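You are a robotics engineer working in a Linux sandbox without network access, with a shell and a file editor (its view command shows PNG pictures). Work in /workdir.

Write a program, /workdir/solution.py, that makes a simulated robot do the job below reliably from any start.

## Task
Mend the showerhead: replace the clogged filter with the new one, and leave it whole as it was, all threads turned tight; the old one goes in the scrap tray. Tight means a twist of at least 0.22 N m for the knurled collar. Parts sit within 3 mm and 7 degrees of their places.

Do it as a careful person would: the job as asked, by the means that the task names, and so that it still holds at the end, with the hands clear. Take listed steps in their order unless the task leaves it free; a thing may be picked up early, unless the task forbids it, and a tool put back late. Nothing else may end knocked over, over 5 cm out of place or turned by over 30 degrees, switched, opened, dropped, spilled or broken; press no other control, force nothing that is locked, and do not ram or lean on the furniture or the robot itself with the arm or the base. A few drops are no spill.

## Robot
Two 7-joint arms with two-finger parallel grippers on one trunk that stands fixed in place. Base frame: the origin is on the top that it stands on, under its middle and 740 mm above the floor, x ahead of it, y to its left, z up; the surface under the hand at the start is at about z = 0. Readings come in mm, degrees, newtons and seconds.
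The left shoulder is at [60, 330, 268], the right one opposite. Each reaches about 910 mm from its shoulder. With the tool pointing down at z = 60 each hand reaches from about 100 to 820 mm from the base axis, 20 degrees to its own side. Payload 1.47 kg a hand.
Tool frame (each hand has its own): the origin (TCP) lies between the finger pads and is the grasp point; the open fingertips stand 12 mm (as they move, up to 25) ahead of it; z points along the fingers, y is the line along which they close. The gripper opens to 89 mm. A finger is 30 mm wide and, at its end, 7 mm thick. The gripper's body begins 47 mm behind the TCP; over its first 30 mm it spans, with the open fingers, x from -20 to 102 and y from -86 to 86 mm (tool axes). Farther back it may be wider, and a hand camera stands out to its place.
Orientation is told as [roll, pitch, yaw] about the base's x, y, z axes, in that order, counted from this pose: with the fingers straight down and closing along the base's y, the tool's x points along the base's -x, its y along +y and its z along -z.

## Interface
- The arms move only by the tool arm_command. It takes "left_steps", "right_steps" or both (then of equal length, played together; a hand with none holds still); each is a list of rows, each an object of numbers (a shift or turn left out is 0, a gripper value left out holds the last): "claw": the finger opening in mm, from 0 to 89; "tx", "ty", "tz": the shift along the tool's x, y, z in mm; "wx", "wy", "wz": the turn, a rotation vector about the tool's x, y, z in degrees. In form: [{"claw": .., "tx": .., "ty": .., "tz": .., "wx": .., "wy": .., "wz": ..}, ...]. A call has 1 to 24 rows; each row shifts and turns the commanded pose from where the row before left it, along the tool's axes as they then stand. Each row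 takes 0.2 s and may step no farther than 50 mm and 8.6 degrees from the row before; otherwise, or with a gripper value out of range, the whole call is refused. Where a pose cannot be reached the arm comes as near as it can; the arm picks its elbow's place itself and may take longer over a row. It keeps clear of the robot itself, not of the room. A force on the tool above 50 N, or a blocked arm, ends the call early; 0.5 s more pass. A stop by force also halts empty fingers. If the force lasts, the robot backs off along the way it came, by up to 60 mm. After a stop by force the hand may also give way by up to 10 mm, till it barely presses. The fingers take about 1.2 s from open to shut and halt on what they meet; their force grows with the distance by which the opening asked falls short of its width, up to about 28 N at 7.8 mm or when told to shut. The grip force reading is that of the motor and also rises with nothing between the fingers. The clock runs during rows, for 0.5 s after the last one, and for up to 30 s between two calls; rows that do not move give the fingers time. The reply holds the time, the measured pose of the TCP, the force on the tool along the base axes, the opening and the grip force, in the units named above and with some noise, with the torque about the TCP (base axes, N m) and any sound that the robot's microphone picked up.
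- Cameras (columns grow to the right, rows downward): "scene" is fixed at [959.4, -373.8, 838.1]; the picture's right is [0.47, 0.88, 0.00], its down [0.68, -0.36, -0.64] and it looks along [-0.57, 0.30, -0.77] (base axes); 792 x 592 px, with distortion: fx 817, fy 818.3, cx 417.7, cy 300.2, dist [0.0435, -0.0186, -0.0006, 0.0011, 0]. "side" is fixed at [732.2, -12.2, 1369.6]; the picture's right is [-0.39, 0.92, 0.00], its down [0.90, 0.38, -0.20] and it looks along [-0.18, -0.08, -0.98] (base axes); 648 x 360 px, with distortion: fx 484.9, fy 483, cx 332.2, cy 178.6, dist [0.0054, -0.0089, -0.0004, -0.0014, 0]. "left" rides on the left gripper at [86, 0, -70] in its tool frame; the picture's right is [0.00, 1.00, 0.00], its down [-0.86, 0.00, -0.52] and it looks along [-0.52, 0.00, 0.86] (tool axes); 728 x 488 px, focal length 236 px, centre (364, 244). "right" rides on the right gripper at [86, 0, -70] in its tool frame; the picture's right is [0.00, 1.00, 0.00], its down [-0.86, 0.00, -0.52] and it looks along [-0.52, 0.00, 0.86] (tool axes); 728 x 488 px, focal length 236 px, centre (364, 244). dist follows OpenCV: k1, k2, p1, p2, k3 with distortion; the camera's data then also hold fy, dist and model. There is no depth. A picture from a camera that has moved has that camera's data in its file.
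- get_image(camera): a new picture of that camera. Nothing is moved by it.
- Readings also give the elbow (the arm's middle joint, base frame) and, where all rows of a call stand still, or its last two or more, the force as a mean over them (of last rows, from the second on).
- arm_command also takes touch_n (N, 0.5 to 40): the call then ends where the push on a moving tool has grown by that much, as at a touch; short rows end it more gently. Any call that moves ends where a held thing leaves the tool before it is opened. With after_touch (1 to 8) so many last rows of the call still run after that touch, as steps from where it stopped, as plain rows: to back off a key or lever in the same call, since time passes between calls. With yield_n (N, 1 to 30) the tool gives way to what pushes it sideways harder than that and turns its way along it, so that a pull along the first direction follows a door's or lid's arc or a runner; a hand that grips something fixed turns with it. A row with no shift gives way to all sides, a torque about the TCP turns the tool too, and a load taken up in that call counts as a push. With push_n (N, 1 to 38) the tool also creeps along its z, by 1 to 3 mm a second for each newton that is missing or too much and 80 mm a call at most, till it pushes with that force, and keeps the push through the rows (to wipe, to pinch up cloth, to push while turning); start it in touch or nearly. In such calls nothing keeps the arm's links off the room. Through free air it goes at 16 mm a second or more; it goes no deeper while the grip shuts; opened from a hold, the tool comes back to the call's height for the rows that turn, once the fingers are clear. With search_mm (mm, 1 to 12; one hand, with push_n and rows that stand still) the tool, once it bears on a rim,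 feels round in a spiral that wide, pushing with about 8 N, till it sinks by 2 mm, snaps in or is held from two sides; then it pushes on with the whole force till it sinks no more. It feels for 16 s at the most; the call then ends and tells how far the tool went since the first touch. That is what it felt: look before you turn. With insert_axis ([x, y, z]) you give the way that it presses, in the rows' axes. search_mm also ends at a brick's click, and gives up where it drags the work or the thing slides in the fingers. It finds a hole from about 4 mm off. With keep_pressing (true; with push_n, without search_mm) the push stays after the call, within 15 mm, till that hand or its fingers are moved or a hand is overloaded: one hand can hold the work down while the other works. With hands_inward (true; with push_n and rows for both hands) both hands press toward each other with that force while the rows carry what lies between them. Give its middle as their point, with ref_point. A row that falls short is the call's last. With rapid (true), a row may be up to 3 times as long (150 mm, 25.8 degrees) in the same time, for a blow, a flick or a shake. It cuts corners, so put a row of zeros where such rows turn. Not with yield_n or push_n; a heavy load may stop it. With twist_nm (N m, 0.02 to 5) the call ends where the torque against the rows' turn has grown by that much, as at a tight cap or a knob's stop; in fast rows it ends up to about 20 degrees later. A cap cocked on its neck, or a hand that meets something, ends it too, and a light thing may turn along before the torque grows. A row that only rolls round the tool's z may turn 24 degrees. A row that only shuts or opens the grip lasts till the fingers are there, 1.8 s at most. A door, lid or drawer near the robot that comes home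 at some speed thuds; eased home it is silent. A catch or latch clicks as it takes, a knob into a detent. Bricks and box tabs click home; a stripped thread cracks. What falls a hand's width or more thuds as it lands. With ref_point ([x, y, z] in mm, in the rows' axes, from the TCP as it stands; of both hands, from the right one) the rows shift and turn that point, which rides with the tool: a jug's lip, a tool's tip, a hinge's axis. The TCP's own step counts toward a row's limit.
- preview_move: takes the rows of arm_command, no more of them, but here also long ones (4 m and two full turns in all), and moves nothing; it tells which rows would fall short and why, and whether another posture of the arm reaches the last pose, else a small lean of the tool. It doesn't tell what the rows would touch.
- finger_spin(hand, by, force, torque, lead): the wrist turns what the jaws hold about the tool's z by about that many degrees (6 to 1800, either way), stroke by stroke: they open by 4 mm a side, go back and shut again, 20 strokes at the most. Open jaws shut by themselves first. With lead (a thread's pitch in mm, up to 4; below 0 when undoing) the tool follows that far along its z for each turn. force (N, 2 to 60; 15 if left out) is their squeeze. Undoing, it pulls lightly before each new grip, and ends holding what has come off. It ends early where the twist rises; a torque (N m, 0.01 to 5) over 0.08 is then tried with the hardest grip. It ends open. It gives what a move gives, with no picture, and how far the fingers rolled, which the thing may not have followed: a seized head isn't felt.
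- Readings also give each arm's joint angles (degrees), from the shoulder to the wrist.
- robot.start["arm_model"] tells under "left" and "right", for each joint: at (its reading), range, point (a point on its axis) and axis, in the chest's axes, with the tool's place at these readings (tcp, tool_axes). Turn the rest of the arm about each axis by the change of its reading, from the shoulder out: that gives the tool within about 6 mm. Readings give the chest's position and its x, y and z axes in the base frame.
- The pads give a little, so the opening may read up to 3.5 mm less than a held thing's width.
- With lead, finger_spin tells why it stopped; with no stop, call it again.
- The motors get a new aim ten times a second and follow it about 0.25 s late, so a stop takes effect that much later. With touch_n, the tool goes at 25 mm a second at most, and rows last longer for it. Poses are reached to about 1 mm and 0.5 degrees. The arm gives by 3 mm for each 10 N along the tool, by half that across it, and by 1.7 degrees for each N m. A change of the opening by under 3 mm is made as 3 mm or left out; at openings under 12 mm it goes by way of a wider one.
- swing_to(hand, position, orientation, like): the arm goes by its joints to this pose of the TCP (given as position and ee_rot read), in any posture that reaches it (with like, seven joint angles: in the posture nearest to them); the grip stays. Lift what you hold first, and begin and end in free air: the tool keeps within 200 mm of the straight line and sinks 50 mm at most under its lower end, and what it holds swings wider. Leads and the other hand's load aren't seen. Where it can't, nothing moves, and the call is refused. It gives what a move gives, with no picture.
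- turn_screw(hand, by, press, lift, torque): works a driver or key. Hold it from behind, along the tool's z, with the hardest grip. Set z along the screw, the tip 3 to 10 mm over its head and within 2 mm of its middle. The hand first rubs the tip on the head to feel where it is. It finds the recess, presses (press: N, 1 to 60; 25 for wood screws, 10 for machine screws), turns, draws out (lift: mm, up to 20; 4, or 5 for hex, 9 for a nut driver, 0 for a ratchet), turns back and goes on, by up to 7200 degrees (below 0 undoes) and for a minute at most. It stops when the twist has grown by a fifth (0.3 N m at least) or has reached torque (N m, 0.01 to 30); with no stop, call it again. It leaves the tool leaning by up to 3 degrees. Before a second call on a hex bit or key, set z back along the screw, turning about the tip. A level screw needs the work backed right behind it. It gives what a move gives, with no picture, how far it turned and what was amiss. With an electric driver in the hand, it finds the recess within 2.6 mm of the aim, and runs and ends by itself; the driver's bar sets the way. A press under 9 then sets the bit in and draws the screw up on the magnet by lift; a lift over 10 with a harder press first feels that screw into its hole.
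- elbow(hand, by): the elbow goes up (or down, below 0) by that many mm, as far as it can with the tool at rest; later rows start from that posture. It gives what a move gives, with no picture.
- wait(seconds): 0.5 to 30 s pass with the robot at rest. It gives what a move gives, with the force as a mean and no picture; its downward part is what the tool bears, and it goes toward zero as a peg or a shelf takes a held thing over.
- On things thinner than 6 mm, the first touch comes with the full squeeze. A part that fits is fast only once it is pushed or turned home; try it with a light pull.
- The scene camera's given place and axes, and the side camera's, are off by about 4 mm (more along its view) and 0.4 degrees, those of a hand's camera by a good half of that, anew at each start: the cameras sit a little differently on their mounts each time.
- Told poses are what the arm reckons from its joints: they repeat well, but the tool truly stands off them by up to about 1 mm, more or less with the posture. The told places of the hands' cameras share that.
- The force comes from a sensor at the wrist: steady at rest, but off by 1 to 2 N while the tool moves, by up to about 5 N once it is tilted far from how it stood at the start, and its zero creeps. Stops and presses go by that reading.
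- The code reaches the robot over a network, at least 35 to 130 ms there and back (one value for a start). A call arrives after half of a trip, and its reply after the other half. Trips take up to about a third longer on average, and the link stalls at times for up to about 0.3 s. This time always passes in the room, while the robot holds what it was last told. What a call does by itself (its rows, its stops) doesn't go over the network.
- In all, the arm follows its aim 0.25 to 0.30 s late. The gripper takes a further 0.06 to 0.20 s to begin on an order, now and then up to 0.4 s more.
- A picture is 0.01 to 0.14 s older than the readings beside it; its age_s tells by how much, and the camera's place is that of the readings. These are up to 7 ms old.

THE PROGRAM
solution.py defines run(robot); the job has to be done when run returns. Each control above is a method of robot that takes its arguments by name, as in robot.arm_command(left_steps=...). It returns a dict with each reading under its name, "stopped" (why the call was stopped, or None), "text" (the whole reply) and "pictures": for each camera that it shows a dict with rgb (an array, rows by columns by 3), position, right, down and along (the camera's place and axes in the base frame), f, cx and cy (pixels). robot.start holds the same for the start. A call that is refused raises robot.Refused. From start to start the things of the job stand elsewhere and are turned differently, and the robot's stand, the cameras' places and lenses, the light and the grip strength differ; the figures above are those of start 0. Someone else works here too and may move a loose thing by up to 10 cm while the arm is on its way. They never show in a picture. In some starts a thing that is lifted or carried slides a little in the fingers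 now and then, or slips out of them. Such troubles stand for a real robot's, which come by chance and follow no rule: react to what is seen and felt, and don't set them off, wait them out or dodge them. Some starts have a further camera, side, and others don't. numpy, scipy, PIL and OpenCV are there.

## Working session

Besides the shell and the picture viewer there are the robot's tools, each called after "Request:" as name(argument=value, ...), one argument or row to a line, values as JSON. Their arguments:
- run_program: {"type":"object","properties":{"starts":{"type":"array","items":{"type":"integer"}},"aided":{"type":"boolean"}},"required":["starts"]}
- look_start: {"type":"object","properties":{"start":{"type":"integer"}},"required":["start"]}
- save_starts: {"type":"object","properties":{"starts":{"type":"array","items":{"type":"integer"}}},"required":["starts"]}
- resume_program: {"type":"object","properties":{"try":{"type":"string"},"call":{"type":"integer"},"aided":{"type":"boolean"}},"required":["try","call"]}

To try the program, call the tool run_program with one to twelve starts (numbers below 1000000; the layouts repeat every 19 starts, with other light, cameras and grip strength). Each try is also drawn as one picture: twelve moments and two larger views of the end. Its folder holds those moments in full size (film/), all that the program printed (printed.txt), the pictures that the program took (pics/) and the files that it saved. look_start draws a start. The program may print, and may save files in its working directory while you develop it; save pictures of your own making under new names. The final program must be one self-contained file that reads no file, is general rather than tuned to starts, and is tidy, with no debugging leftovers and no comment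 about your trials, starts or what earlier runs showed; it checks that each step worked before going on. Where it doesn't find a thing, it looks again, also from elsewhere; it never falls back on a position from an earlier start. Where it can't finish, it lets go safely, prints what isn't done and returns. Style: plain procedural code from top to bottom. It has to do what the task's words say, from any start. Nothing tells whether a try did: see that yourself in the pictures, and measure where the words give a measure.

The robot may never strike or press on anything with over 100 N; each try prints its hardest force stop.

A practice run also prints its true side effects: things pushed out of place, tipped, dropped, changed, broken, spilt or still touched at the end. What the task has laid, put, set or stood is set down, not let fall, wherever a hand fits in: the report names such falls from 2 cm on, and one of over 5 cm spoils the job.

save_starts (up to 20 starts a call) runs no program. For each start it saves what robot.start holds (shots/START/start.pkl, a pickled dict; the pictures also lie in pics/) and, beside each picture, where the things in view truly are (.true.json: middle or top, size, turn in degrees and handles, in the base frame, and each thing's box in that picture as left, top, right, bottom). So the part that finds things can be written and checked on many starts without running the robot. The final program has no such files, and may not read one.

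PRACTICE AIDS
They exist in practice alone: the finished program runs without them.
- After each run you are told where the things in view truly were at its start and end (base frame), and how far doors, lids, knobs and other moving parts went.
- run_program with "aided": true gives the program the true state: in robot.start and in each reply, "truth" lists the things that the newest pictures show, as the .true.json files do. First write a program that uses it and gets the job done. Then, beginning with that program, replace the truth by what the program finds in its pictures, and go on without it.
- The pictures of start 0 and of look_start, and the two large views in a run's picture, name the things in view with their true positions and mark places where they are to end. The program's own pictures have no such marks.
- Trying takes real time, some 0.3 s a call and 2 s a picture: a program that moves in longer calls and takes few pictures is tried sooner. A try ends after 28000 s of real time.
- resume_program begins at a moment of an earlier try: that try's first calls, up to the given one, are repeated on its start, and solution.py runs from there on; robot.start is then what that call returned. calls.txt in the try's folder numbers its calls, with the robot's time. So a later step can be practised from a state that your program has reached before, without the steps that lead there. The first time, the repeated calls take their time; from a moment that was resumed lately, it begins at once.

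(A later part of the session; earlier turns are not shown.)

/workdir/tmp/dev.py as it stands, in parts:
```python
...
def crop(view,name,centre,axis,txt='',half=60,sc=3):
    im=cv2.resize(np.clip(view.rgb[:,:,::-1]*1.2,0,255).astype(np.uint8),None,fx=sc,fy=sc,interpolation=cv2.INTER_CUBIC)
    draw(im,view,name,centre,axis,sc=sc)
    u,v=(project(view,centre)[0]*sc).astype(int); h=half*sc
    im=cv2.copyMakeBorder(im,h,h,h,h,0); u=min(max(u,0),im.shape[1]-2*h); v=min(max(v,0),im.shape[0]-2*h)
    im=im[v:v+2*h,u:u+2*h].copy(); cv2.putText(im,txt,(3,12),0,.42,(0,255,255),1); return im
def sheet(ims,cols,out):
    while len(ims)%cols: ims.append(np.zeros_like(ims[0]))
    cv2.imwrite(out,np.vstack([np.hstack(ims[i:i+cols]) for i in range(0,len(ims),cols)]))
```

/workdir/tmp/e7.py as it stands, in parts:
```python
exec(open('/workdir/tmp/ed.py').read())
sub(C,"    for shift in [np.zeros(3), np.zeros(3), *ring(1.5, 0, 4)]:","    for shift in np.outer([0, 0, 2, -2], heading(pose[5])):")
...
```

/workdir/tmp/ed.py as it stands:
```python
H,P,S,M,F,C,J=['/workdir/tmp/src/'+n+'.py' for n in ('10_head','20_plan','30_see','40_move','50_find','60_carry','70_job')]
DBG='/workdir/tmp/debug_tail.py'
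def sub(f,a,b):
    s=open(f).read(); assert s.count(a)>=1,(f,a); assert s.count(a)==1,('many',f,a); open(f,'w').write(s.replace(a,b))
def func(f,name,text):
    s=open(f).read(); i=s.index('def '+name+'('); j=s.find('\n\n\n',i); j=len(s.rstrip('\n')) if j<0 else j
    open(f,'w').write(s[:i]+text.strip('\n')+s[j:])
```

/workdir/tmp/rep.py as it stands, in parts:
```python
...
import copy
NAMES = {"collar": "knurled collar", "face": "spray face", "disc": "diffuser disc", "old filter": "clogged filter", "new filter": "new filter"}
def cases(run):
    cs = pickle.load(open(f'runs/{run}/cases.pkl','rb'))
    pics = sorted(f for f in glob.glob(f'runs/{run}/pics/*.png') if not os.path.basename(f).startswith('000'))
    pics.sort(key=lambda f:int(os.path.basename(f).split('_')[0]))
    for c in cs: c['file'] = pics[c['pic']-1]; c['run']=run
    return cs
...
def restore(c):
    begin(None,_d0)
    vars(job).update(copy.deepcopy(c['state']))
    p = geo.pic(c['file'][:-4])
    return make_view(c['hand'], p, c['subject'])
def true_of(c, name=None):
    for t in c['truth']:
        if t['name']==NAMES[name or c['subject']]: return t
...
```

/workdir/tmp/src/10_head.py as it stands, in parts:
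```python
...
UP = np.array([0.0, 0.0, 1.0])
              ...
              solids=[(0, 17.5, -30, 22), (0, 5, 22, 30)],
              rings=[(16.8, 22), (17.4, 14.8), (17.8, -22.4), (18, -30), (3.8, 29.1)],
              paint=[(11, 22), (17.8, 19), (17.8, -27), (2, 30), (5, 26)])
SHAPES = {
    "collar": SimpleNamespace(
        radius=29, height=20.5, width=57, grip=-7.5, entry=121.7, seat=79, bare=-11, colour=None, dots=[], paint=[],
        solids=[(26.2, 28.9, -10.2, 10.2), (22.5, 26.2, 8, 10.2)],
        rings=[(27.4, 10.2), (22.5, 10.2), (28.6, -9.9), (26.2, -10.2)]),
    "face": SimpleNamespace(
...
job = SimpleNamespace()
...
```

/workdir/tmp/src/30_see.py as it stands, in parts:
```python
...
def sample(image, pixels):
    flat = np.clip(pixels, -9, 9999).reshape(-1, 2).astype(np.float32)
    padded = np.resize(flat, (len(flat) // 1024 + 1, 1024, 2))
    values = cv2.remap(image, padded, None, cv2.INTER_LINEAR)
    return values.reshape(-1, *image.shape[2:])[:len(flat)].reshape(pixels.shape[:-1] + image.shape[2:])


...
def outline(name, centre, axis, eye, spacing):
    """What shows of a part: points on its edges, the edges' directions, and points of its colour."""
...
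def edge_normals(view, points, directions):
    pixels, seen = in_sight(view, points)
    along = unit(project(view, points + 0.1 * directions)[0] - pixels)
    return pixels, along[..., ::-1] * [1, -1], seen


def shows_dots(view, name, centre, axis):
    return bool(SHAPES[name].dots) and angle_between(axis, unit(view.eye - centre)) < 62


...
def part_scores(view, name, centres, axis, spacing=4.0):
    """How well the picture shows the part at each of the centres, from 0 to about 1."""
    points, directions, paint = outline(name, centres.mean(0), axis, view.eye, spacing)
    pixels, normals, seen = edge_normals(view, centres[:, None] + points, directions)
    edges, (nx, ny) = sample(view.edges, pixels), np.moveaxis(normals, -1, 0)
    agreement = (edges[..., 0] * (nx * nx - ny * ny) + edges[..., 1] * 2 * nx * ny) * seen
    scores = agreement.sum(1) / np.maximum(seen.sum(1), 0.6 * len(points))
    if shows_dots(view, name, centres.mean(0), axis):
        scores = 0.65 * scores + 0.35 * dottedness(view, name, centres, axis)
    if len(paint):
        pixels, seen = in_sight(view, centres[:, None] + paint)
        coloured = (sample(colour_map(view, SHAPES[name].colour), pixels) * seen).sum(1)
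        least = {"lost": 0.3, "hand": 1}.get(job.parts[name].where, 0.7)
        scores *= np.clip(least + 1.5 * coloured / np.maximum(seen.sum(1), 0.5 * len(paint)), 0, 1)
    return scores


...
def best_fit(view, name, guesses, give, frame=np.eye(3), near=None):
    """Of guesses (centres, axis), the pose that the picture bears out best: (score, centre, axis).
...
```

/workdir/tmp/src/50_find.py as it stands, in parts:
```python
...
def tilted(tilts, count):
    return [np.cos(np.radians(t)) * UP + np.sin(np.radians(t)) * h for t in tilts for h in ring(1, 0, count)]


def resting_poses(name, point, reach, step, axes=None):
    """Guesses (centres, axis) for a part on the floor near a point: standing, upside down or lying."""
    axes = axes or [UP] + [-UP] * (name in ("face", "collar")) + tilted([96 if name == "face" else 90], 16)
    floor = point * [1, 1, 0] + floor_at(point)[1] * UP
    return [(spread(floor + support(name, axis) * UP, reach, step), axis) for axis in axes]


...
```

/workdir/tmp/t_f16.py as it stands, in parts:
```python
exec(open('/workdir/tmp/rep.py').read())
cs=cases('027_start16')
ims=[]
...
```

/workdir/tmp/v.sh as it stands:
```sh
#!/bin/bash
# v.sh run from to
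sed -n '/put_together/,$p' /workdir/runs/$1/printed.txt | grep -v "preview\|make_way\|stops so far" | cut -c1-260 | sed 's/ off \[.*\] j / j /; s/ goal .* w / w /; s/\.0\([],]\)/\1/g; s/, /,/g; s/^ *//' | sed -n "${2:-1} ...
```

View /workdir/tmp/a.png

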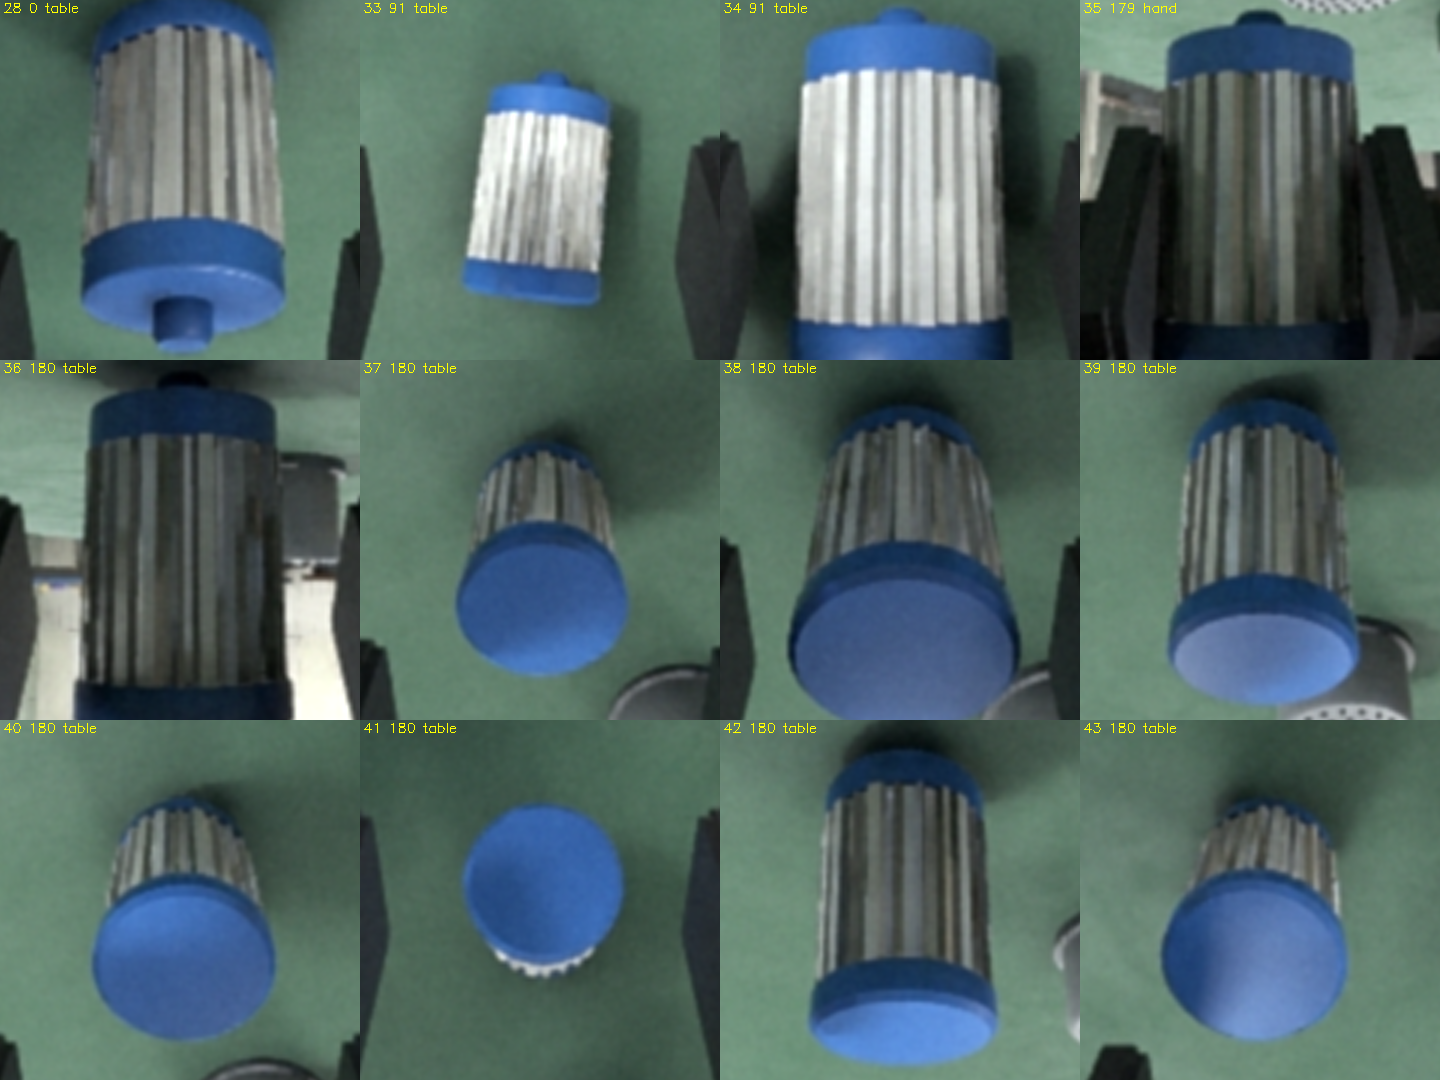

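```bash
cd /workdir; cat > tmp/t_nip.py <<'EOF'
exec(open('/workdir/tmp/rep.py').read())
def nip(view,name,centre,axis):
    points, directions, paint = outline(name, centre, axis, view.eye, 2)
    pixels, normals, seen = edge_normals(view, centre + points, directions)
    edges, (nx, ny) = sample(view.edges, pixels), np.moveaxis(normals, -1, 0)
    ag = (edges[..., 0] * (nx * nx - ny * ny) + edges[..., 1] * 2 * nx * ny) * seen
    m = points@axis>22.5
    return round(float(ag[~m].sum()/max(seen[~m].sum(),1)),2), round(float(ag[m].sum()/max(seen[m].sum(),1)),2), int(seen[m].sum())
ims=[]
for run in sys.argv[1:]:
  for c in cases(run):
    if c['subject']!='new filter' or c['state']['parts']['new filter'].where!='table': continue
    t=true_of(c)
    if not t or c['pic']>50: continue
    v=restore(c); name='new filter'
    cen=np.array(t['centre'],float)
    if 45<t['tilt']<135:
        axes=tilted([90],16)
        s,ce,ax=best_fit(v,name,resting_poses(name,cen,12,2,axes),(3,3,0.4,1,1,6))
    else: ax=UP*(1 if t['tilt']<90 else -1)
    out=[]
    for a in (ax,-ax):
        job.parts[name].axis=a
        s,ce,a2=best_fit(v,name,resting_poses(name,cen,24,2,[a]),(3,3,0.4,1,1,6))
        out.append((round(float(s),2),round(float(np.linalg.norm((ce-cen)[:2])),1),nip(v,name,ce,a2)))
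        if len(ims)<12 and run=='027_start16' and c['pic'] in (28,33,34,37,39,41): ims.append(crop(v,name,ce,a2,f"{c['pic']} {s:.2f}"))
    print(run,c['pic'],t['tilt'],'dist',round(np.linalg.norm(v.eye-cen)),out)
if ims: sheet(ims,4,'tmp/a.png')
EOF
python3 tmp/t_nip.py 027_start16 027_start15 027_start13 026_start11 026_start12 026_start14 024_start1 024_start4
```

```text
027_start16 27 0 dist 152 [(0.68, 0.9, (0.72, 0.4, 31)), (0.48, 6.7, (0.48, 0.0, 0))]
027_start16 28 0 dist 128 [(0.64, 1.1, (0.65, 0.59, 31)), (0.39, 13.3, (0.39, 0.0, 0))]
027_start16 33 91 dist 196 [(0.56, 7.0, (0.6, -0.12, 11)), (0.59, 1.0, (0.61, -0.45, 2))]
027_start16 34 91 dist 124 [(0.58, 6.7, (0.59, -0.39, 2)), (0.66, 1.2, (0.68, -0.66, 2))]
027_start16 36 180 dist 125 [(0.47, 0.6, (0.48, -0.11, 2)), (0.14, 0.3, (0.17, -0.43, 4))]
027_start16 37 180 dist 172 [(0.68, 0.9, (0.69, 0.0, 0)), (0.54, 4.2, (0.63, -0.03, 31))]
027_start16 38 180 dist 134 [(0.58, 1.1, (0.63, 0.0, 0)), (0.49, 5.4, (0.56, 0.03, 31))]
027_start16 39 180 dist 150 [(0.66, 0.8, (0.66, 0.0, 0)), (0.45, 12.7, (0.49, 0.2, 31))]
027_start16 40 180 dist 163 [(0.65, 0.8, (0.69, 0.0, 0)), (0.54, 3.9, (0.62, -0.0, 31))]
027_start16 41 180 dist 191 [(0.83, 0.3, (0.83, 0.0, 0)), (0.58, 0.6, (0.68, 0.01, 31))]
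027_start16 42 180 dist 148 [(0.66, 1.4, (0.66, 0.0, 0)), (0.43, 18.9, (0.44, 0.33, 31))]
027_start16 43 180 dist 162 [(0.62, 1.1, (0.63, 0.0, 0)), (0.49, 4.1, (0.56, 0.05, 31))]
027_start16 44 180 dist 147 [(0.68, 2.1, (0.68, 0.0, 0)), (0.47, 16.6, (0.49, 0.33, 31))]
027_start16 45 180 dist 171 [(0.81, 1.3, (0.81, 0.0, 0)), (0.64, 3.8, (0.74, -0.01, 31))]
027_start16 46 180 dist 170 [(0.84, 0.8, (0.84, 0.0, 0)), (0.64, 4.1, (0.73, 0.0, 31))]
027_start16 47 180 dist 134 [(0.71, 0.6, (0.71, 0.0, 0)), (0.56, 6.1, (0.63, 0.05, 31))]
027_start16 48 180 dist 149 [(0.66, 0.9, (0.66, 0.0, 0)), (0.46, 11.5, (0.51, 0.19, 31))]
027_start16 49 180 dist 165 [(0.68, 0.9, (0.72, 0.0, 0)), (0.5, 3.8, (0.58, -0.01, 31))]
027_start16 50 180 dist 133 [(0.66, 0.5, (0.66, 0.0, 0)), (0.41, 14.0, (0.45, 0.16, 31))]
027_start15 30 0 dist 159 [(0.73, 1.4, (0.75, 0.56, 31)), (0.43, 6.6, (0.43, 0.0, 0))]
027_start15 35 0 dist 154 [(0.68, 0.6, (0.71, 0.48, 31)), (0.44, 6.7, (0.44, 0.0, 0))]
027_start15 36 0 dist 129 [(0.66, 1.3, (0.66, 0.72, 31)), (0.35, 13.4, (0.36, 0.0, 0))]
027_start15 41 0 dist 172 [(0.64, 0.7, (0.65, 0.56, 31)), (0.47, 3.7, (0.47, 0.0, 0))]
027_start15 42 0 dist 137 [(0.66, 0.3, (0.7, 0.43, 31)), (0.43, 4.9, (0.43, 0.0, 0))]
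027_start13 27 0 dist 149 [(0.73, 0.6, (0.77, 0.46, 31)), (0.51, 7.8, (0.52, 0.0, 0))]
027_start13 28 0 dist 126 [(0.68, 1.4, (0.69, 0.65, 31)), (0.34, 12.4, (0.34, 0.0, 0))]
027_start13 33 91 dist 157 [(0.79, 2.1, (0.81, 0.64, 31)), (0.68, 3.7, (0.68, 0.0, 0))]
027_start13 34 91 dist 75 [(0.72, 1.3, (0.71, 0.77, 31)), (0.55, 6.6, (0.55, 0.0, 0))]
027_start13 35 91 dist 122 [(0.69, 1.6, (0.71, 0.55, 31)), (0.61, 6.4, (0.61, 0.0, 0))]
027_start13 44 91 dist 157 [(0.78, 2.8, (0.78, 0.0, 0)), (0.6, 8.4, (0.69, -0.01, 31))]
027_start13 45 91 dist 194 [(0.63, 2.5, (0.65, 0.45, 19)), (0.61, 10.1, (0.62, -0.95, 2))]
027_start13 46 91 dist 122 [(0.63, 2.3, (0.65, 0.41, 17)), (0.62, 10.1, (0.62, 0.0, 0))]
027_start13 48 0 dist 122 [(0.1, 1.2, (0.11, 0.06, 15)), (0.25, 21.0, (0.26, 0.0, 0))]
027_start13 49 0 dist 135 [(0.68, 2.1, (0.73, 0.37, 31)), (0.41, 9.1, (0.41, 0.0, 0))]
027_start13 50 0 dist 165 [(0.74, 0.9, (0.78, 0.48, 31)), (0.56, 2.6, (0.56, 0.0, 0))]
026_start11 27 0 dist 193 [(0.7, 2.6, (0.72, 0.56, 31)), (0.61, 7.6, (0.61, 0.0, 0))]
026_start11 28 0 dist 177 [(0.76, 2.3, (0.81, 0.41, 31)), (0.66, 7.7, (0.66, 0.0, 0))]
026_start11 29 0 dist 153 [(0.69, 2.6, (0.72, 0.51, 31)), (0.45, 4.8, (0.45, 0.0, 0))]
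026_start11 30 0 dist 155 [(0.7, 1.5, (0.71, 0.61, 31)), (0.45, 7.6, (0.45, 0.0, 0))]
026_start11 31 0 dist 130 [(0.63, 2.2, (0.63, 0.65, 31)), (0.37, 11.8, (0.38, 0.0, 0))]
026_start12 27 0 dist 144 [(0.76, 0.2, (0.78, 0.58, 31)), (0.49, 6.5, (0.49, 0.0, 0))]
026_start12 28 0 dist 129 [(0.7, 0.7, (0.71, 0.63, 31)), (0.39, 15.4, (0.39, 0.0, 0))]
026_start14 27 0 dist 156 [(0.66, 1.0, (0.68, 0.56, 31)), (0.43, 6.6, (0.43, 0.0, 0))]
026_start14 28 0 dist 129 [(0.63, 1.2, (0.62, 0.7, 31)), (0.3, 14.8, (0.31, 0.0, 0))]
024_start1 30 0 dist 217 [(0.42, 0.2, (0.8, 0.0, 0)), (0.51, 9.1, (0.79, 0.0, 0))]
024_start1 35 0 dist 164 [(0.72, 0.6, (0.77, 0.35, 31)), (0.53, 3.4, (0.53, 0.0, 0))]
024_start1 36 0 dist 131 [(0.69, 0.8, (0.73, 0.44, 31)), (0.4, 4.9, (0.4, 0.0, 0))]
024_start4 27 0 dist 165 [(0.79, 0.7, (0.82, 0.61, 31)), (0.63, 5.2, (0.63, 0.0, 0))]
024_start4 28 0 dist 132 [(0.73, 0.8, (0.76, 0.52, 31)), (0.52, 6.7, (0.52, 0.0, 0))]
```

```bash
cd /workdir; cat > tmp/e8.py <<'EOF'
exec(open('/workdir/tmp/ed.py').read())
sub(H,"rings=[(16.8, 22), (17.4, 14.8), (17.8, -22.4), (18, -30), (3.8, 29.1)],","rings=[(16.8, 22), (17.4, 14.8), (17.8, -22.4), (18, -30), (4.6, 29.6)],")
sub(S,"""    if shows_dots(view, name, centres.mean(0), axis):
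""","""    if "filter" in name:
        nipple = points @ axis > 22.5
        scores += 0.3 * (agreement - 0.2 * seen)[:, nipple].sum(1) / max(nipple.sum(), 20 / spacing)
    if shows_dots(view, name, centres.mean(0), axis):
""")
sub(F,"""[UP] + [-UP] * (name in ("face", "collar")) + tilted""","""[UP, -UP] + tilted""")
EOF
python3 tmp/e8.py; python3 tmp/t_nip.py 027_start16 027_start13 | cut -c1-120
```

```text
027_start16 27 0 dist 152 [(0.73, 0.9, (0.72, 0.37, 34)), (0.48, 6.7, (0.48, 0.0, 0))]
027_start16 28 0 dist 128 [(0.74, 1.2, (0.65, 0.56, 34)), (0.39, 13.3, (0.39, 0.0, 0))]
027_start16 33 91 dist 196 [(0.67, 1.0, (0.6, 0.45, 19)), (0.45, 6.8, (0.6, -0.05, 25))]
027_start16 34 91 dist 124 [(0.56, 1.4, (0.54, 0.34, 19)), (0.48, 6.4, (0.62, -0.07, 19))]
027_start16 36 180 dist 125 [(0.62, 0.9, (0.48, 0.63, 19)), (0.22, 2.4, (0.13, 0.41, 23))]
027_start16 37 180 dist 172 [(0.68, 0.9, (0.69, 0.0, 0)), (0.5, 4.3, (0.64, 0.02, 34))]
027_start16 38 180 dist 134 [(0.58, 1.1, (0.63, 0.0, 0)), (0.44, 6.6, (0.55, 0.06, 34))]
027_start16 39 180 dist 150 [(0.66, 0.8, (0.66, 0.0, 0)), (0.47, 12.5, (0.51, 0.21, 34))]
027_start16 40 180 dist 163 [(0.65, 0.8, (0.69, 0.0, 0)), (0.47, 3.9, (0.62, 0.01, 34))]
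027_start16 41 180 dist 191 [(0.83, 0.3, (0.83, 0.0, 0)), (0.51, 0.7, (0.68, 0.0, 34))]
027_start16 42 180 dist 148 [(0.66, 1.4, (0.66, 0.0, 0)), (0.42, 19.2, (0.43, 0.26, 34))]
027_start16 43 180 dist 162 [(0.62, 1.1, (0.63, 0.0, 0)), (0.44, 4.9, (0.54, 0.08, 34))]
027_start16 44 180 dist 147 [(0.68, 2.1, (0.68, 0.0, 0)), (0.47, 16.7, (0.48, 0.27, 34))]
027_start16 45 180 dist 171 [(0.81, 1.3, (0.81, 0.0, 0)), (0.54, 7.3, (0.63, 0.14, 34))]
027_start16 46 180 dist 170 [(0.84, 0.8, (0.84, 0.0, 0)), (0.56, 4.1, (0.73, -0.03, 34))]
027_start16 47 180 dist 134 [(0.71, 0.6, (0.71, 0.0, 0)), (0.51, 6.1, (0.63, 0.06, 34))]
027_start16 48 180 dist 149 [(0.66, 0.9, (0.66, 0.0, 0)), (0.46, 11.6, (0.5, 0.2, 34))]
027_start16 49 180 dist 165 [(0.68, 0.9, (0.72, 0.0, 0)), (0.43, 4.0, (0.58, -0.01, 34))]
027_start16 50 180 dist 133 [(0.66, 0.5, (0.66, 0.0, 0)), (0.4, 13.2, (0.46, 0.16, 34))]
027_start13 27 0 dist 149 [(0.79, 0.6, (0.77, 0.41, 34)), (0.51, 7.8, (0.52, 0.0, 0))]
027_start13 28 0 dist 126 [(0.8, 1.8, (0.68, 0.63, 34)), (0.34, 12.4, (0.34, 0.0, 0))]
027_start13 33 91 dist 157 [(0.83, 2.7, (0.81, 0.45, 34)), (0.69, 4.4, (0.69, 0.0, 0))]
027_start13 34 91 dist 75 [(0.58, 1.6, (0.71, 0.11, 34)), (0.55, 6.6, (0.55, 0.0, 0))]
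027_start13 35 91 dist 122 [(0.72, 1.6, (0.71, 0.38, 26)), (0.64, 6.5, (0.6, 0.62, 3))]
027_start13 44 91 dist 157 [(0.78, 2.8, (0.78, 0.0, 0)), (0.67, 10.4, (0.76, 0.18, 34))]
027_start13 45 91 dist 194 [(0.71, 2.5, (0.65, 0.47, 34)), (0.49, 10.1, (0.62, -0.05, 19))]
027_start13 46 91 dist 122 [(0.62, 10.1, (0.63, 0.26, 17)), (0.61, 2.6, (0.65, 0.25, 34))]
027_start13 48 0 dist 122 [(-0.01, 1.5, (0.09, -0.07, 34)), (0.28, 21.0, (0.26, 0.3, 15))]
027_start13 49 0 dist 135 [(0.71, 2.2, (0.74, 0.31, 34)), (0.41, 9.1, (0.41, 0.0, 0))]
027_start13 50 0 dist 165 [(0.79, 0.9, (0.79, 0.39, 34)), (0.56, 2.6, (0.56, 0.0, 0))]
```

View /workdir/tmp/a.png

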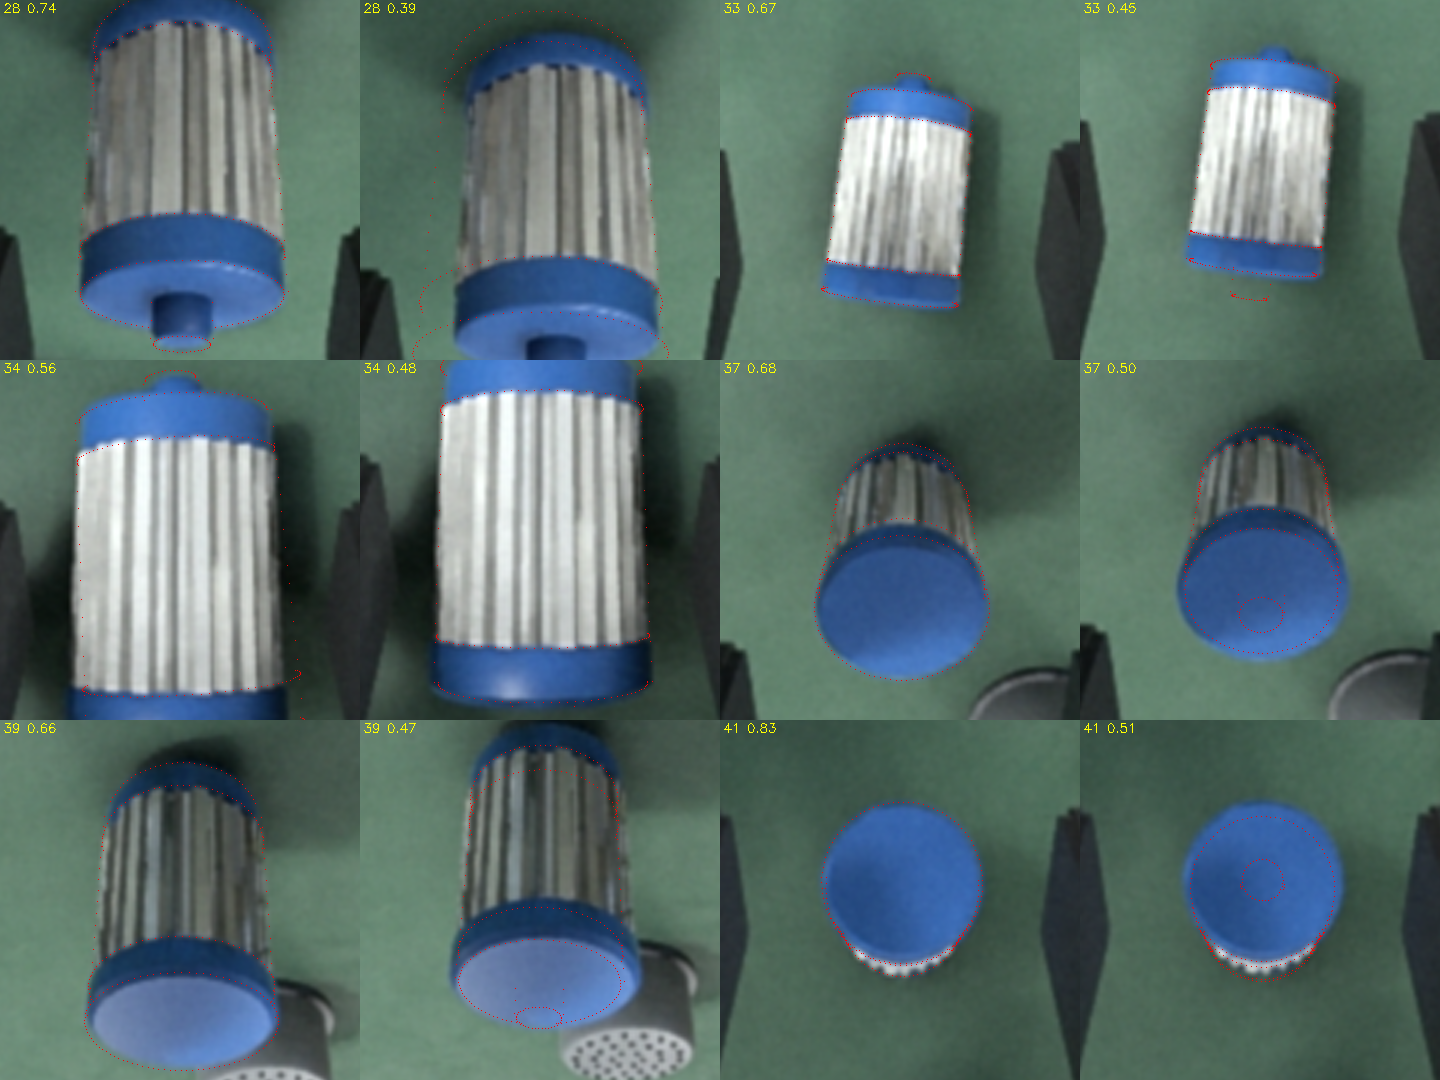

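```bash
cd /workdir; cat > tmp/t_nip2.py <<'EOF'
exec(open('/workdir/tmp/rep.py').read())
name='new filter'; S_=SHAPES[name]; base=S_.rings[:4]
data=[]
for run in ['027_start16','027_start15','027_start13','026_start11','026_start12']:
  for c in cases(run):
    if c['subject']!=name or c['state']['parts'][name].where!='table': continue
    t=true_of(c)
    if not t or c['pic']>50 or t['tilt']>135 or (run,c['pic'])==('027_start13',48): continue
    v=restore(c); cen=np.array(t['centre'],float)
    axes=tilted([90],32) if t['tilt']>45 else [UP]
    S_.rings=base+[(4.2,29.3)]
    s,ce,ax=best_fit(v,name,resting_poses(name,cen,4,1,axes),(3,3,0.4,1,1,6))
    data.append((run,c['pic'],t['tilt'],v,ce,ax,job.parts))
def nip(view,centre,axis):
    points, directions, paint = outline(name, centre, axis, view.eye, 2)
    pixels, normals, seen = edge_normals(view, centre + points, directions)
    edges, (nx, ny) = sample(view.edges, pixels), np.moveaxis(normals, -1, 0)
    ag = (edges[..., 0] * (nx * nx - ny * ny) + edges[..., 1] * 2 * nx * ny) * seen
    m = points@axis>22.5
    return (ag-0.2*seen)[m].sum()/max(m.sum(),10)
for r in (3.4,3.8,4.2,4.6):
  for z in (28.4,28.8,29.2,29.6,30):
    S_.rings=base+[(r,z)]
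    x=np.array([nip(*d[3:6]) for d in data]); ly=np.array([d[2]>45 for d in data])
    print(r,z,'standing',x[~ly].mean().round(2),x[~ly].min().round(2),'lying',x[ly].round(2))
EOF
python3 tmp/t_nip2.py
```

```text
3.4 28.4 standing 0.18 0.01 lying [-0.13 -0.19  0.29  0.16  0.1   0.   -0.09 -0.18]
3.4 28.8 standing 0.18 0.01 lying [-0.13 -0.19  0.29  0.16  0.1   0.   -0.09 -0.18]
3.4 29.2 standing 0.35 0.18 lying [-0.13 -0.19  0.44  0.39  0.29  0.    0.31  0.22]
3.4 29.6 standing 0.34 0.06 lying [0.39 0.37 0.38 0.21 0.12 0.   0.38 0.17]
3.4 30 standing 0.28 -0.05 lying [ 0.22  0.29  0.29  0.   -0.04  0.    0.33 -0.03]
3.8 28.4 standing 0.18 0.01 lying [-0.13 -0.19  0.29  0.16  0.1   0.   -0.09 -0.18]
3.8 28.8 standing 0.18 0.01 lying [-0.13 -0.19  0.29  0.16  0.1   0.   -0.09 -0.18]
3.8 29.2 standing 0.34 0.2 lying [ 0.2  -0.19  0.42  0.35  0.27  0.    0.23  0.15]
3.8 29.6 standing 0.33 0.09 lying [0.43 0.39 0.36 0.16 0.11 0.   0.32 0.14]
3.8 30 standing 0.29 -0.04 lying [ 0.15  0.17  0.28 -0.06 -0.02  0.    0.28 -0.05]
4.2 28.4 standing 0.18 0.01 lying [-0.13 -0.19  0.29  0.16  0.1   0.   -0.09 -0.18]
4.2 28.8 standing 0.18 0.01 lying [-0.13 -0.19  0.29  0.16  0.1   0.   -0.09 -0.18]
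4.2 29.2 standing 0.31 0.18 lying [0.41 0.35 0.4  0.3  0.24 0.   0.14 0.09]
4.2 29.6 standing 0.31 0.1 lying [0.32 0.25 0.34 0.12 0.1  0.   0.25 0.11]
4.2 30 standing 0.27 -0.02 lying [ 0.11  0.07  0.27 -0.1  -0.02  0.    0.22 -0.07]
4.6 28.4 standing 0.19 0.01 lying [ 0.23  0.17  0.34 -0.23 -0.21  0.    0.12  0.16]
4.6 28.8 standing 0.2 0.03 lying [ 0.25  0.2   0.36 -0.27  0.1   0.    0.18  0.16]
4.6 29.2 standing 0.28 0.14 lying [0.26 0.2  0.38 0.25 0.21 0.   0.17 0.11]
4.6 29.6 standing 0.28 0.08 lying [0.25 0.17 0.32 0.08 0.09 0.   0.27 0.1 ]
4.6 30 standing 0.25 -0.0 lying [ 0.14  0.02  0.26 -0.12 -0.01  0.    0.23 -0.07]
```

```bash
cd /workdir; tmp/v.sh 027_start15 1 400 | grep -n "Trouble\|extra" | head -70; tail -5 runs/027_start15/printed.txt | cut -c1-300
```

```text
3:Trouble: the new filter is not where it was expected.
10:Trouble: TEST DROP of new filter.
25:Trouble: TEST DROP of disc.
34:Trouble: the new filter does not sit in its place.
59:Trouble: the jaws did not shut on the face.
64:Trouble: the jaws did not shut on the face.
69:Trouble: the jaws did not shut on the face.
74:Trouble: the jaws did not shut on the face.
79:Trouble: the jaws did not shut on the face.
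84:Trouble: the jaws did not shut on the face.
89:Trouble: the jaws did not shut on the face.
96:Trouble: the jaws did not shut on the face.
101:Trouble: the jaws did not shut on the face.
106:Trouble: the jaws did not shut on the face.
111:Trouble: the jaws did not shut on the face.
116:Trouble: the jaws did not shut on the face.
121:Trouble: the jaws did not shut on the face.
126:Trouble: the jaws did not shut on the face.
131:Trouble: the jaws did not shut on the face.
138:Trouble: the jaws did not shut on the face.
143:Trouble: the jaws did not shut on the face.
148:Trouble: the jaws did not shut on the face.
153:Trouble: the jaws did not shut on the face.
158:Trouble: the jaws did not shut on the face.
163:Trouble: the jaws did not shut on the face.
168:Trouble: the jaws did not shut on the face.
173:Trouble: the jaws did not shut on the face.
178:Trouble: the jaws did not shut on the face.
183:Trouble: the jaws did not shut on the face.
188:Trouble: the jaws did not shut on the face.
193:Trouble: the jaws did not shut on the face.
201:Trouble: TEST DROP of face.
207:Trouble: the jaws did not shut on the face.
212:Trouble: the jaws did not shut on the face.
217:Trouble: the jaws did not shut on the face.
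222:Trouble: the jaws did not shut on the face.
227:Trouble: the jaws did not shut on the face.
232:Trouble: the jaws did not shut on the face.
237:Trouble: the jaws did not shut on the face.
242:Trouble: the jaws did not shut on the face.
== [c781 p143 t1328] get_clear [] cpu 303
      extra: arm_command {'stops so far': '1, the hardest at 50 N'}
      extra: arm_command {'stops so far': '1, the hardest at 50 N'}
   travel [c785 p143 t1336] right [410.0, -130.0, 340.0, 0.0, 0.0, -138.0] off [0.0, 0.0, 0.0, 0.0, 0.0, 0.0] j [-120.0, 17.0, 154.0, 114.0, -7.0, 82.0, -5.0] elb 40
END [c785 p143 t1336] cpu 303
```

```bash
cd /workdir; python3 - <<'EOF'
exec(open('/workdir/tmp/ed.py').read())
sub(H,"(4.6, 29.6)],","(4, 29.3)],")
EOF
tmp/v.sh 027_start15 25 66; echo ...; tmp/v.sh 027_start15 188 212; grep -n "stops so far" runs/027_start15/printed.txt | head -2; grep -n -B6 -m1 "stops so far" runs/027_start15/printed.txt | cut -c1-250
```

```text
Trouble: TEST DROP of disc.
spot [c228 p50 t417] disc 0.58 ([292,-82,4.5],[0,0,1])
travel [c232 p50 t430] right [293,-81,100,0,-15,200] j [-65,7,109,141,-1,55,26] elb 35
sight [c234 p51 t431] disc right [0.95] table [292.4,-81.3,4.5] [-0,-0,1] TRUE [292,-81,5] tilt 180 yaw -167.0
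move [c236 p51 t437] False [293.7,-80.8,28.4,-0.2,-15.2,200.5] w 53.6 
sight [c238 p52 t438] disc right [0.93] table [292.5,-81.1,4.5] [0.01,0,1] TRUE [292,-81,5] tilt 180 yaw -167.0
travel [c243 p52 t447] right [234,-265,157,0,-15,200] j [-141,44,162,162,-11,76,11] elb 71
grip  [c245 p53 t448] disc [0.86,0.87] in hand [4.8,-0,23.9] -14.9 change [-0.5,-0,0.5] -> [233.2,-265.7,132] TRUE [234,-266,132] tilt 180 yaw -166.0
sight [c247 p54 t451] new filter right [0.6,0.71] head [278.9,-247.5,84.5] [0.25,0.02,0.97] TRUE [276,-250,74] tilt 0 yaw -12.0
Trouble: the new filter does not sit in its place.
travel [c251 p54 t458] right [253,-106,104,0,-15,160] j [-110,19,150,156,5,48,58] elb 49
grip  [c253 p55 t460] disc [0.93,0.94] in hand [5.1,-0,23.4] -14.9 change [0.3,-0,-0.5] -> [251.7,-107.1,80.1] TRUE [252,-107,80] tilt 180 yaw 153.0
move [c255 p55 t466] True [252.6,-106.2,28.5,0.2,-14.8,160.5] w 35.5 [251.6,-105.9,4.5]
sight [c258 p56 t468] disc right [0.94] table [251.7,-105.9,4.5] [0.01,-0,1] 
travel [c263 p56 t477] right [282,-247,162,0,-30,185] j [-119,21,136,143,-5,81,21] elb 77
sight [c265 p57 t478] new filter right [0.75,0.76] head [275.1,-250.5,73.9] [-0.01,-0,1] 
move [c267 p57 t483] False [278,-250.1,111.8,0.2,-29.9,184.4] w 53.6 
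travel [c273 p57 t491] right [234,-253,196,0,-30,184] j [-143,30,161,148,-0,89,18] elb 53
grip  [c275 p58 t492] new filter [0.64,0.62] in hand [15.8,-0.1,34] -30.3 change [-0.5,-0.1,-0.3] -> [230.1,-253.1,159.2] 
move [c277 p58 t502] True [278,-249.5,111.5,0,-30.3,184.5] w 34.0 [274.5,-249.7,74.2]
sight [c280 p59 t504] new filter right [0.72,0.69] head [272.8,-250.1,73.8] [0,-0,1] 
travel [c284 p59 t512] right [253,-106,100,0,-15,160] j [-111,18,151,156,6,47,57] elb 44
sight [c286 p60 t513] disc right [0.82] table [251.7,-105.8,4.5] [-0,0,1] 
move [c288 p60 t519] False [252.3,-106.3,28.4,0.2,-15,160.4] w 53.6 
sight [c290 p61 t520] disc right [0.94] table [251.6,-106,4.5] [0,-0,1] 
travel [c295 p61 t528] right [233,-235,157,0,-15,160] j [-142,46,160,164,-4,72,47] elb 78
grip  [c297 p62 t530] disc [0.93,0.92] in hand [5.4,-0,23.6] -14.9 change [-0.2,-0,0.2] -> [231.9,-234.8,132.7] TRUE [232,-235,133] tilt 180 yaw 153.0
sight [c299 p63 t532] new filter right [0.79,0.82] head [275.8,-249.8,73.9] [-0,0,1] TRUE [276,-250,74] tilt 0 yaw -12.0
move [c301 p63 t538] True [277.1,-250.4,125.7,-0.1,-14.6,160.4] w 35.5 [276.4,-250.1,101.5]
sight [c304 p64 t541] disc right [0.91] head [276.6,-250.2,101.5] [0.01,-0,1] TRUE [276,-250,102] tilt 180 yaw 153.0
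travel [c309 p64 t549] right [372,-344,100,0,-28,230] j [-128,2,137,141,-21,64,-27] elb 6
sight [c311 p65 t550] face right [0.62,0.62] table [369.9,-345.7,15.2] [0,-0,1] TRUE [370,-346,15] tilt 0 yaw -57.0
move [c313 p65 t559] False [372.1,-343.6,39.6,0.3,-27.9,230.3] w 62.4 
sight [c315 p66 t560] face right [0.3] table [370.2,-345.7,15.1] [0,-0,1] TRUE [370,-346,15] tilt 0 yaw -57.0
Trouble: the jaws did not shut on the face.
travel [c321 p66 t571] right [372,-348,100,0,-28,125] j [-136,2,121,141,18,63,29] elb 9
sight [c323 p67 t572] face right [0.73] table [370.1,-346.4,15.2] [0,0,1] TRUE [370,-346,15] tilt 0 yaw -57.0
move [c325 p67 t578] False [372.6,-348.9,39.4,0,-27.9,125.4] w 63.2 
sight [c327 p68 t579] face right [0.27] table [370.1,-346.4,15.2] [0,0,1] TRUE [370,-346,15] tilt 0 yaw -57.0
Trouble: the jaws did not shut on the face.
travel [c333 p68 t588] right [371,-349,100,0,-28,110] j [-142,8,124,146,19,57,41] elb 34
sight [c335 p69 t589] face right [0.67,0.67] table [370.2,-346.7,15.2] [0,0,1] TRUE [370,-346,15] tilt 0 yaw -57.0
...
Trouble: the jaws did not shut on the face.
travel [c642 p118 t1105] right [391,-342,100,0,-28,50] j [-159,23,145,166,30,23,90] elb 68
sight [c644 p119 t1106] face right [0.62,0.62] table [395.7,-337.6,15.2] [-0,0,1] TRUE [396,-337,15] tilt 0 yaw -55.0
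move [c646 p119 t1114] False [394,-340,38.9,0,-28,50.5] w 62.4 
sight [c648 p120 t1116] face right [0.29] table [395.7,-337.6,15.2] [-0,0,1] TRUE [396,-337,15] tilt 0 yaw -55.0
Trouble: the jaws did not shut on the face.
travel [c656 p120 t1132] right [395,-335,100,0,-28,275] j [-124,11,138,151,-46,54,-47] elb 39
sight [c658 p121 t1134] face right [0.62,0.62] table [395.6,-336.8,15.2] [0,-0,1] TRUE [396,-337,15] tilt 0 yaw -55.0
move [c660 p121 t1142] False [395.6,-334.2,39.7,0.2,-27.9,275.2] w 63.2 
sight [c662 p122 t1143] face right [0.34] table [394.3,-332.7,15.2] [-0,-0,1] TRUE [396,-337,15] tilt 0 yaw -55.0
move [c663 p122 t1144] False [393.7,-330.6,39.5,0.2,-27.9,275.3] w 63.2 
sight [c665 p123 t1145] face right [0.36] table [394.3,-332.6,15.2] [-0,-0.01,1] TRUE [396,-337,15] tilt 0 yaw -55.0
travel [c672 p123 t1161] right [353,-82,99,0,66,435] j [-111,-46,161,89,-13,108,155] elb 46
Trouble: TEST DROP of face.
spot [c679 p127 t1166] face 0.52 ([328,-146,15.2],[0,0,1])
travel [c686 p127 t1183] right [328,-146,95,0,0,95] j [-112,17,145,156,-16,39,131] elb 50
sight [c688 p128 t1184] face right [0.77] table [328.3,-147.4,15.2] [0,0,1] TRUE [328,-147,15] tilt 0 yaw 91.0
move [c690 p128 t1190] False [328.5,-147.7,35.5,0,0,95.3] w 62.4 
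sight [c692 p129 t1191] face right [0.66] table [328.4,-147.4,15.2] [-0,0,1] TRUE [328,-147,15] tilt 0 yaw 91.0
Trouble: the jaws did not shut on the face.
travel [c700 p129 t1206] right [329,-149,98,0,15,275] j [-137,19,164,162,16,32,-81] elb 27
sight [c702 p130 t1208] face right [0.9] table [328.5,-147.3,15.2] [-0,0.01,1] TRUE [328,-147,15] tilt 0 yaw 91.0
move [c704 p130 t1213] False [328.4,-148.4,38.2,0,14.9,275.5] w 62.7 
sight [c706 p131 t1214] face right [0.78] table [328.4,-147.1,15.2] [-0,0,1] TRUE [328,-147,15] tilt 0 yaw 91.0
Trouble: the jaws did not shut on the face.
28:      extra: arm_command {'stops so far': '1, the hardest at 50 N'}
30:      extra: arm_command {'stops so far': '1, the hardest at 50 N'}
22-Trouble: the collar slipped out of the fingers.
23-   spot [c82 p17 t180] collar 0.4 ([321.0, -213.0, 28.9], [-1.0, 0.0, 0.0])
24-== [c82 p17 t180] bring ['face', 'table'] cpu 28
25-   travel [c85 p17 t192] right [275.0, -250.0, 156.0, 0.0, 0.0, 200.0] off [0.1, -0.2, 0.3, 0.0, 0.0, 0.1] j [17.0, -48.0, 3.0, 167.0, 3.0, 61.0, -2.0] elb 13
26-   sight [c87 p18 t193] face right [0.72, 0.74] head [274.8, -249.5, 96.2] [0.0, -0.0, 1.0] TRUE [275.0, -249.0, 96.0] tilt 0 yaw -56.0
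27-      move [c89 p18 t198] False [274.7, -249.5, 115.8, 0.0, -0.1, 200.2] goal [274.8, -249.5, 116.1, 0.0, 0.0, 200.0] F [-0.4, -0.3, 0.0] T [0.03, -0.07, 0.01] w 62.7 
28:      extra: arm_command {'stops so far': '1, the hardest at 50 N'}
```

```bash
cd /workdir; sed -n 8,50p runs/027_start15/printed.txt | cut -c1-260; ls runs/027_start15; sed -n 60,100p runs/027_start15/calls.txt | cut -c1-200
```

```text
   hand right [140. 260.] [80.0, 320.0]
== [c15 p8 t18] calibrate [] cpu 18
   travel [c19 p8 t39] right [274.0, -254.0, 160.0, 0.0, 0.0, 80.0] off [0.0, 0.0, 0.0, 0.0, 0.0, 0.0] j [19.0, -49.0, 1.0, 167.0, 1.0, 62.0, 119.0] elb 3
      move [c22 p9 t43] False [277.5, -248.5, 120.2, 0.0, 0.0, 80.0] goal [276.5, -249.1, 120.0, 0.0, 0.0, 80.0] F [0.0, 0.0, 0.3] T [0.0, -0.01, 0.01] w 76.0 
      move [c25 p10 t48] False [277.3, -248.4, 119.9, -0.1, -0.2, 160.0] goal [276.5, -248.6, 120.0, 0.0, 0.0, 160.0] F [-0.3, -0.3, 0.2] T [0.04, -0.05, 0.01] w 76.0 
      move [c28 p11 t52] False [275.2, -248.1, 120.0, 0.0, 0.2, 239.9] goal [274.4, -248.3, 120.0, 0.0, 0.0, 240.0] F [0.0, 0.1, -0.1] T [-0.01, 0.0, 0.01] w 76.0 
      move [c31 p12 t56] False [274.1, -250.1, 120.0, -0.2, 0.2, 319.7] goal [273.8, -250.4, 120.0, 0.0, 0.0, 320.0] F [-0.1, -0.2, 0.3] T [0.02, -0.02, 0.01] w 76.0 
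   head [275.2, -249.8, 0.0] error [86.78, 1.76, -72.98] [0.79, 0.74, 0.82, 0.79, 0.81] TRUE [275.0, -250.0, 96.0] tilt 0 yaw -90.0
== [c34 p13 t59] bring ['collar', 'table'] cpu 21
   travel [c40 p13 t70] right [275.0, -250.0, 148.0, 0.0, 0.0, 140.0] off [0.0, 0.0, 0.0, 0.0, 0.0, 0.0] j [10.0, -48.0, 11.0, 168.0, 10.0, 60.0, 52.0] elb 42
      move [c41 p13 t73] False [275.8, -249.9, 92.7, 0.0, 0.2, 140.2] goal [275.2, -249.8, 92.9, 0.0, 0.0, 140.0] F [-0.2, -0.1, 0.4] T [0.0, -0.04, 0.01] w 68.0 
      move [c66 p13 t152] True [275.3, -249.3, 98.9, 0.1, 0.1, 260.3] goal [275.2, -249.8, 108.3, 0.0, 0.0, 260.0] F [-0.4, -0.3, 0.2] T [0.08, 0.0, 0.03] w 55.9 
      move [c70 p13 t162] True [275.3, -249.1, 99.1, 0.2, 0.1, 260.3] goal [275.2, -249.8, 108.9, 0.0, 0.0, 260.0] F [-0.3, -0.2, 0.1] T [0.0, -0.04, 0.04] w 55.9 
      move [c74 p13 t174] False [275.5, -250.0, 109.1, 0.1, 0.2, 259.7] goal [275.2, -249.8, 108.9, 0.0, 0.0, 260.0] F [-0.1, -0.5, -0.4] T [0.07, -0.03, 0.0] w 55.9 
Trouble: the collar slipped out of the fingers.
   spot [c82 p17 t180] collar 0.4 ([321.0, -213.0, 28.9], [-1.0, 0.0, 0.0])
== [c82 p17 t180] bring ['face', 'table'] cpu 28
   travel [c85 p17 t192] right [275.0, -250.0, 156.0, 0.0, 0.0, 200.0] off [0.1, -0.2, 0.3, 0.0, 0.0, 0.1] j [17.0, -48.0, 3.0, 167.0, 3.0, 61.0, -2.0] elb 13
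   sight [c87 p18 t193] face right [0.72, 0.74] head [274.8, -249.5, 96.2] [0.0, -0.0, 1.0] TRUE [275.0, -249.0, 96.0] tilt 0 yaw -56.0
      move [c89 p18 t198] False [274.7, -249.5, 115.8, 0.0, -0.1, 200.2] goal [274.8, -249.5, 116.1, 0.0, 0.0, 200.0] F [-0.4, -0.3, 0.0] T [0.03, -0.07, 0.01] w 62.7 
      extra: arm_command {'stops so far': '1, the hardest at 50 N'}
Trouble: the right arm was held up: stopped in row 3 (right hand): the force on the tool passed its limit at 50 N (the readings are from after the stop); the commanded pose is now the measured one.
      extra: arm_command {'stops so far': '1, the hardest at 50 N'}
      extra: arm_command {'stops so far': '1, the hardest at 50 N'}
   travel [c94 p18 t207] right [371.0, -346.0, 110.0, 0.0, -0.0, 200.0] off [-0.3, -0.2, -0.5, 0.0, -0.0, 0.0] j [8.0, -20.0, -12.0, 158.0, -6.0, 42.0, -19.0] elb 21
      extra: wait {'stops so far': '1, the hardest at 50 N'}
   grip  [c96 p19 t208] face [0.38, 0.7] in hand [4.3, 0.0, 30.8] -1.3 change [4.2, 0.0, 11.2] -> [374.4, -344.6, 78.3] TRUE [374.0, -345.0, 78.0] tilt 1 yaw -57.0
Trouble: the face has slid in the fingers.
      extra: arm_command {'stops so far': '1, the hardest at 50 N'}
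      extra: arm_command {'stops so far': '1, the hardest at 50 N'}
   travel [c99 p19 t213] right [368.0, -347.0, 121.0, 0.0, -1.0, 200.0] off [-0.2, 0.2, 0.2, 0.1, -0.0, 0.0] j [8.0, -22.0, -11.0, 157.0, -6.0, 46.0, -18.0] elb 21
      extra: wait {'stops so far': '1, the hardest at 50 N'}
   grip  [c101 p20 t214] face [0.75, 0.76] in hand [4.2, 0.0, 31.0] -1.3 change [-0.1, 0.0, 0.2] -> [371.0, -345.5, 90.3] TRUE [370.0, -346.0, 90.0] tilt 1 yaw -57.0
      extra: arm_command {'stops so far': '1, the hardest at 50 N'}
      extra: arm_command {'stops so far': '1, the hardest at 50 N'}
      move [c103 p20 t220] True [367.4, -346.4, 46.6, 0.0, -1.5, 200.2] goal [367.8, -347.1, 36.1, 0.0, -1.3, 200.2] F [-0.3, -0.3, 0.0] T [0.04, -0.05, 0.0] w 43.2 [370.6, -345.2, 15.5]
      extra: arm_command {'stops so far': '1, the hardest at 50 N'}
      extra: wait {'stops so far': '1, the hardest at 50 N'}
   sight [c106 p21 t223] face right [0.64, 0.64] table [370.0, -346.4, 15.2] [-0.0, 0.0, 1.0] TRUE [370.0, -346.0, 15.0] tilt 0 yaw -57.0
      extra: arm_command {'stops so far': '1, the hardest at 50 N'}
== [c107 p21 t228] bring ['disc', 'table'] cpu 40
      extra: arm_command {'stops so far': '1, the hardest at 50 N'}
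      extra: arm_command {'stops so far': '1, the hardest at 50 N'}
calls.txt
cases.pkl
film
film.png
pics
printed.txt
solution.py
60 135.2 s arm_command
61 136.9 s arm_command
62 140.7 s arm_command
63 144.7 s arm_command
64 146.7 s arm_command
65 150.3 s arm_command
66 151.5 s arm_command
67 155.5 s arm_command
68 157.3 s arm_command
69 161.0 s arm_command
70 162.2 s arm_command
71 166.5 s arm_command
72 168.3 s arm_command
73 171.9 s arm_command
74 173.6 s arm_command
75 174.4 s preview_move
76 176.0 s arm_command
77 178.6 s wait
78 179.9 s arm_command
79 180.0 s get_image
80 180.6 s get_image
81 180.9 s get_image
82 181.3 s get_image
83 188.8 s arm_command
84 189.5 s preview_move
85 192.1 s arm_command
86 193.2 s wait
87 193.4 s get_image
88 196.1 s arm_command
89 198.5 s arm_command
90 200.4 s arm_command
91 201.7 s arm_command
92 202.9 s arm_command
93 204.0 s preview_move
94 206.9 s arm_command
95 208.0 s wait
96 208.1 s get_image
97 210.9 s arm_command
98 211.8 s preview_move
99 213.2 s arm_command
100 214.3 s wait
```

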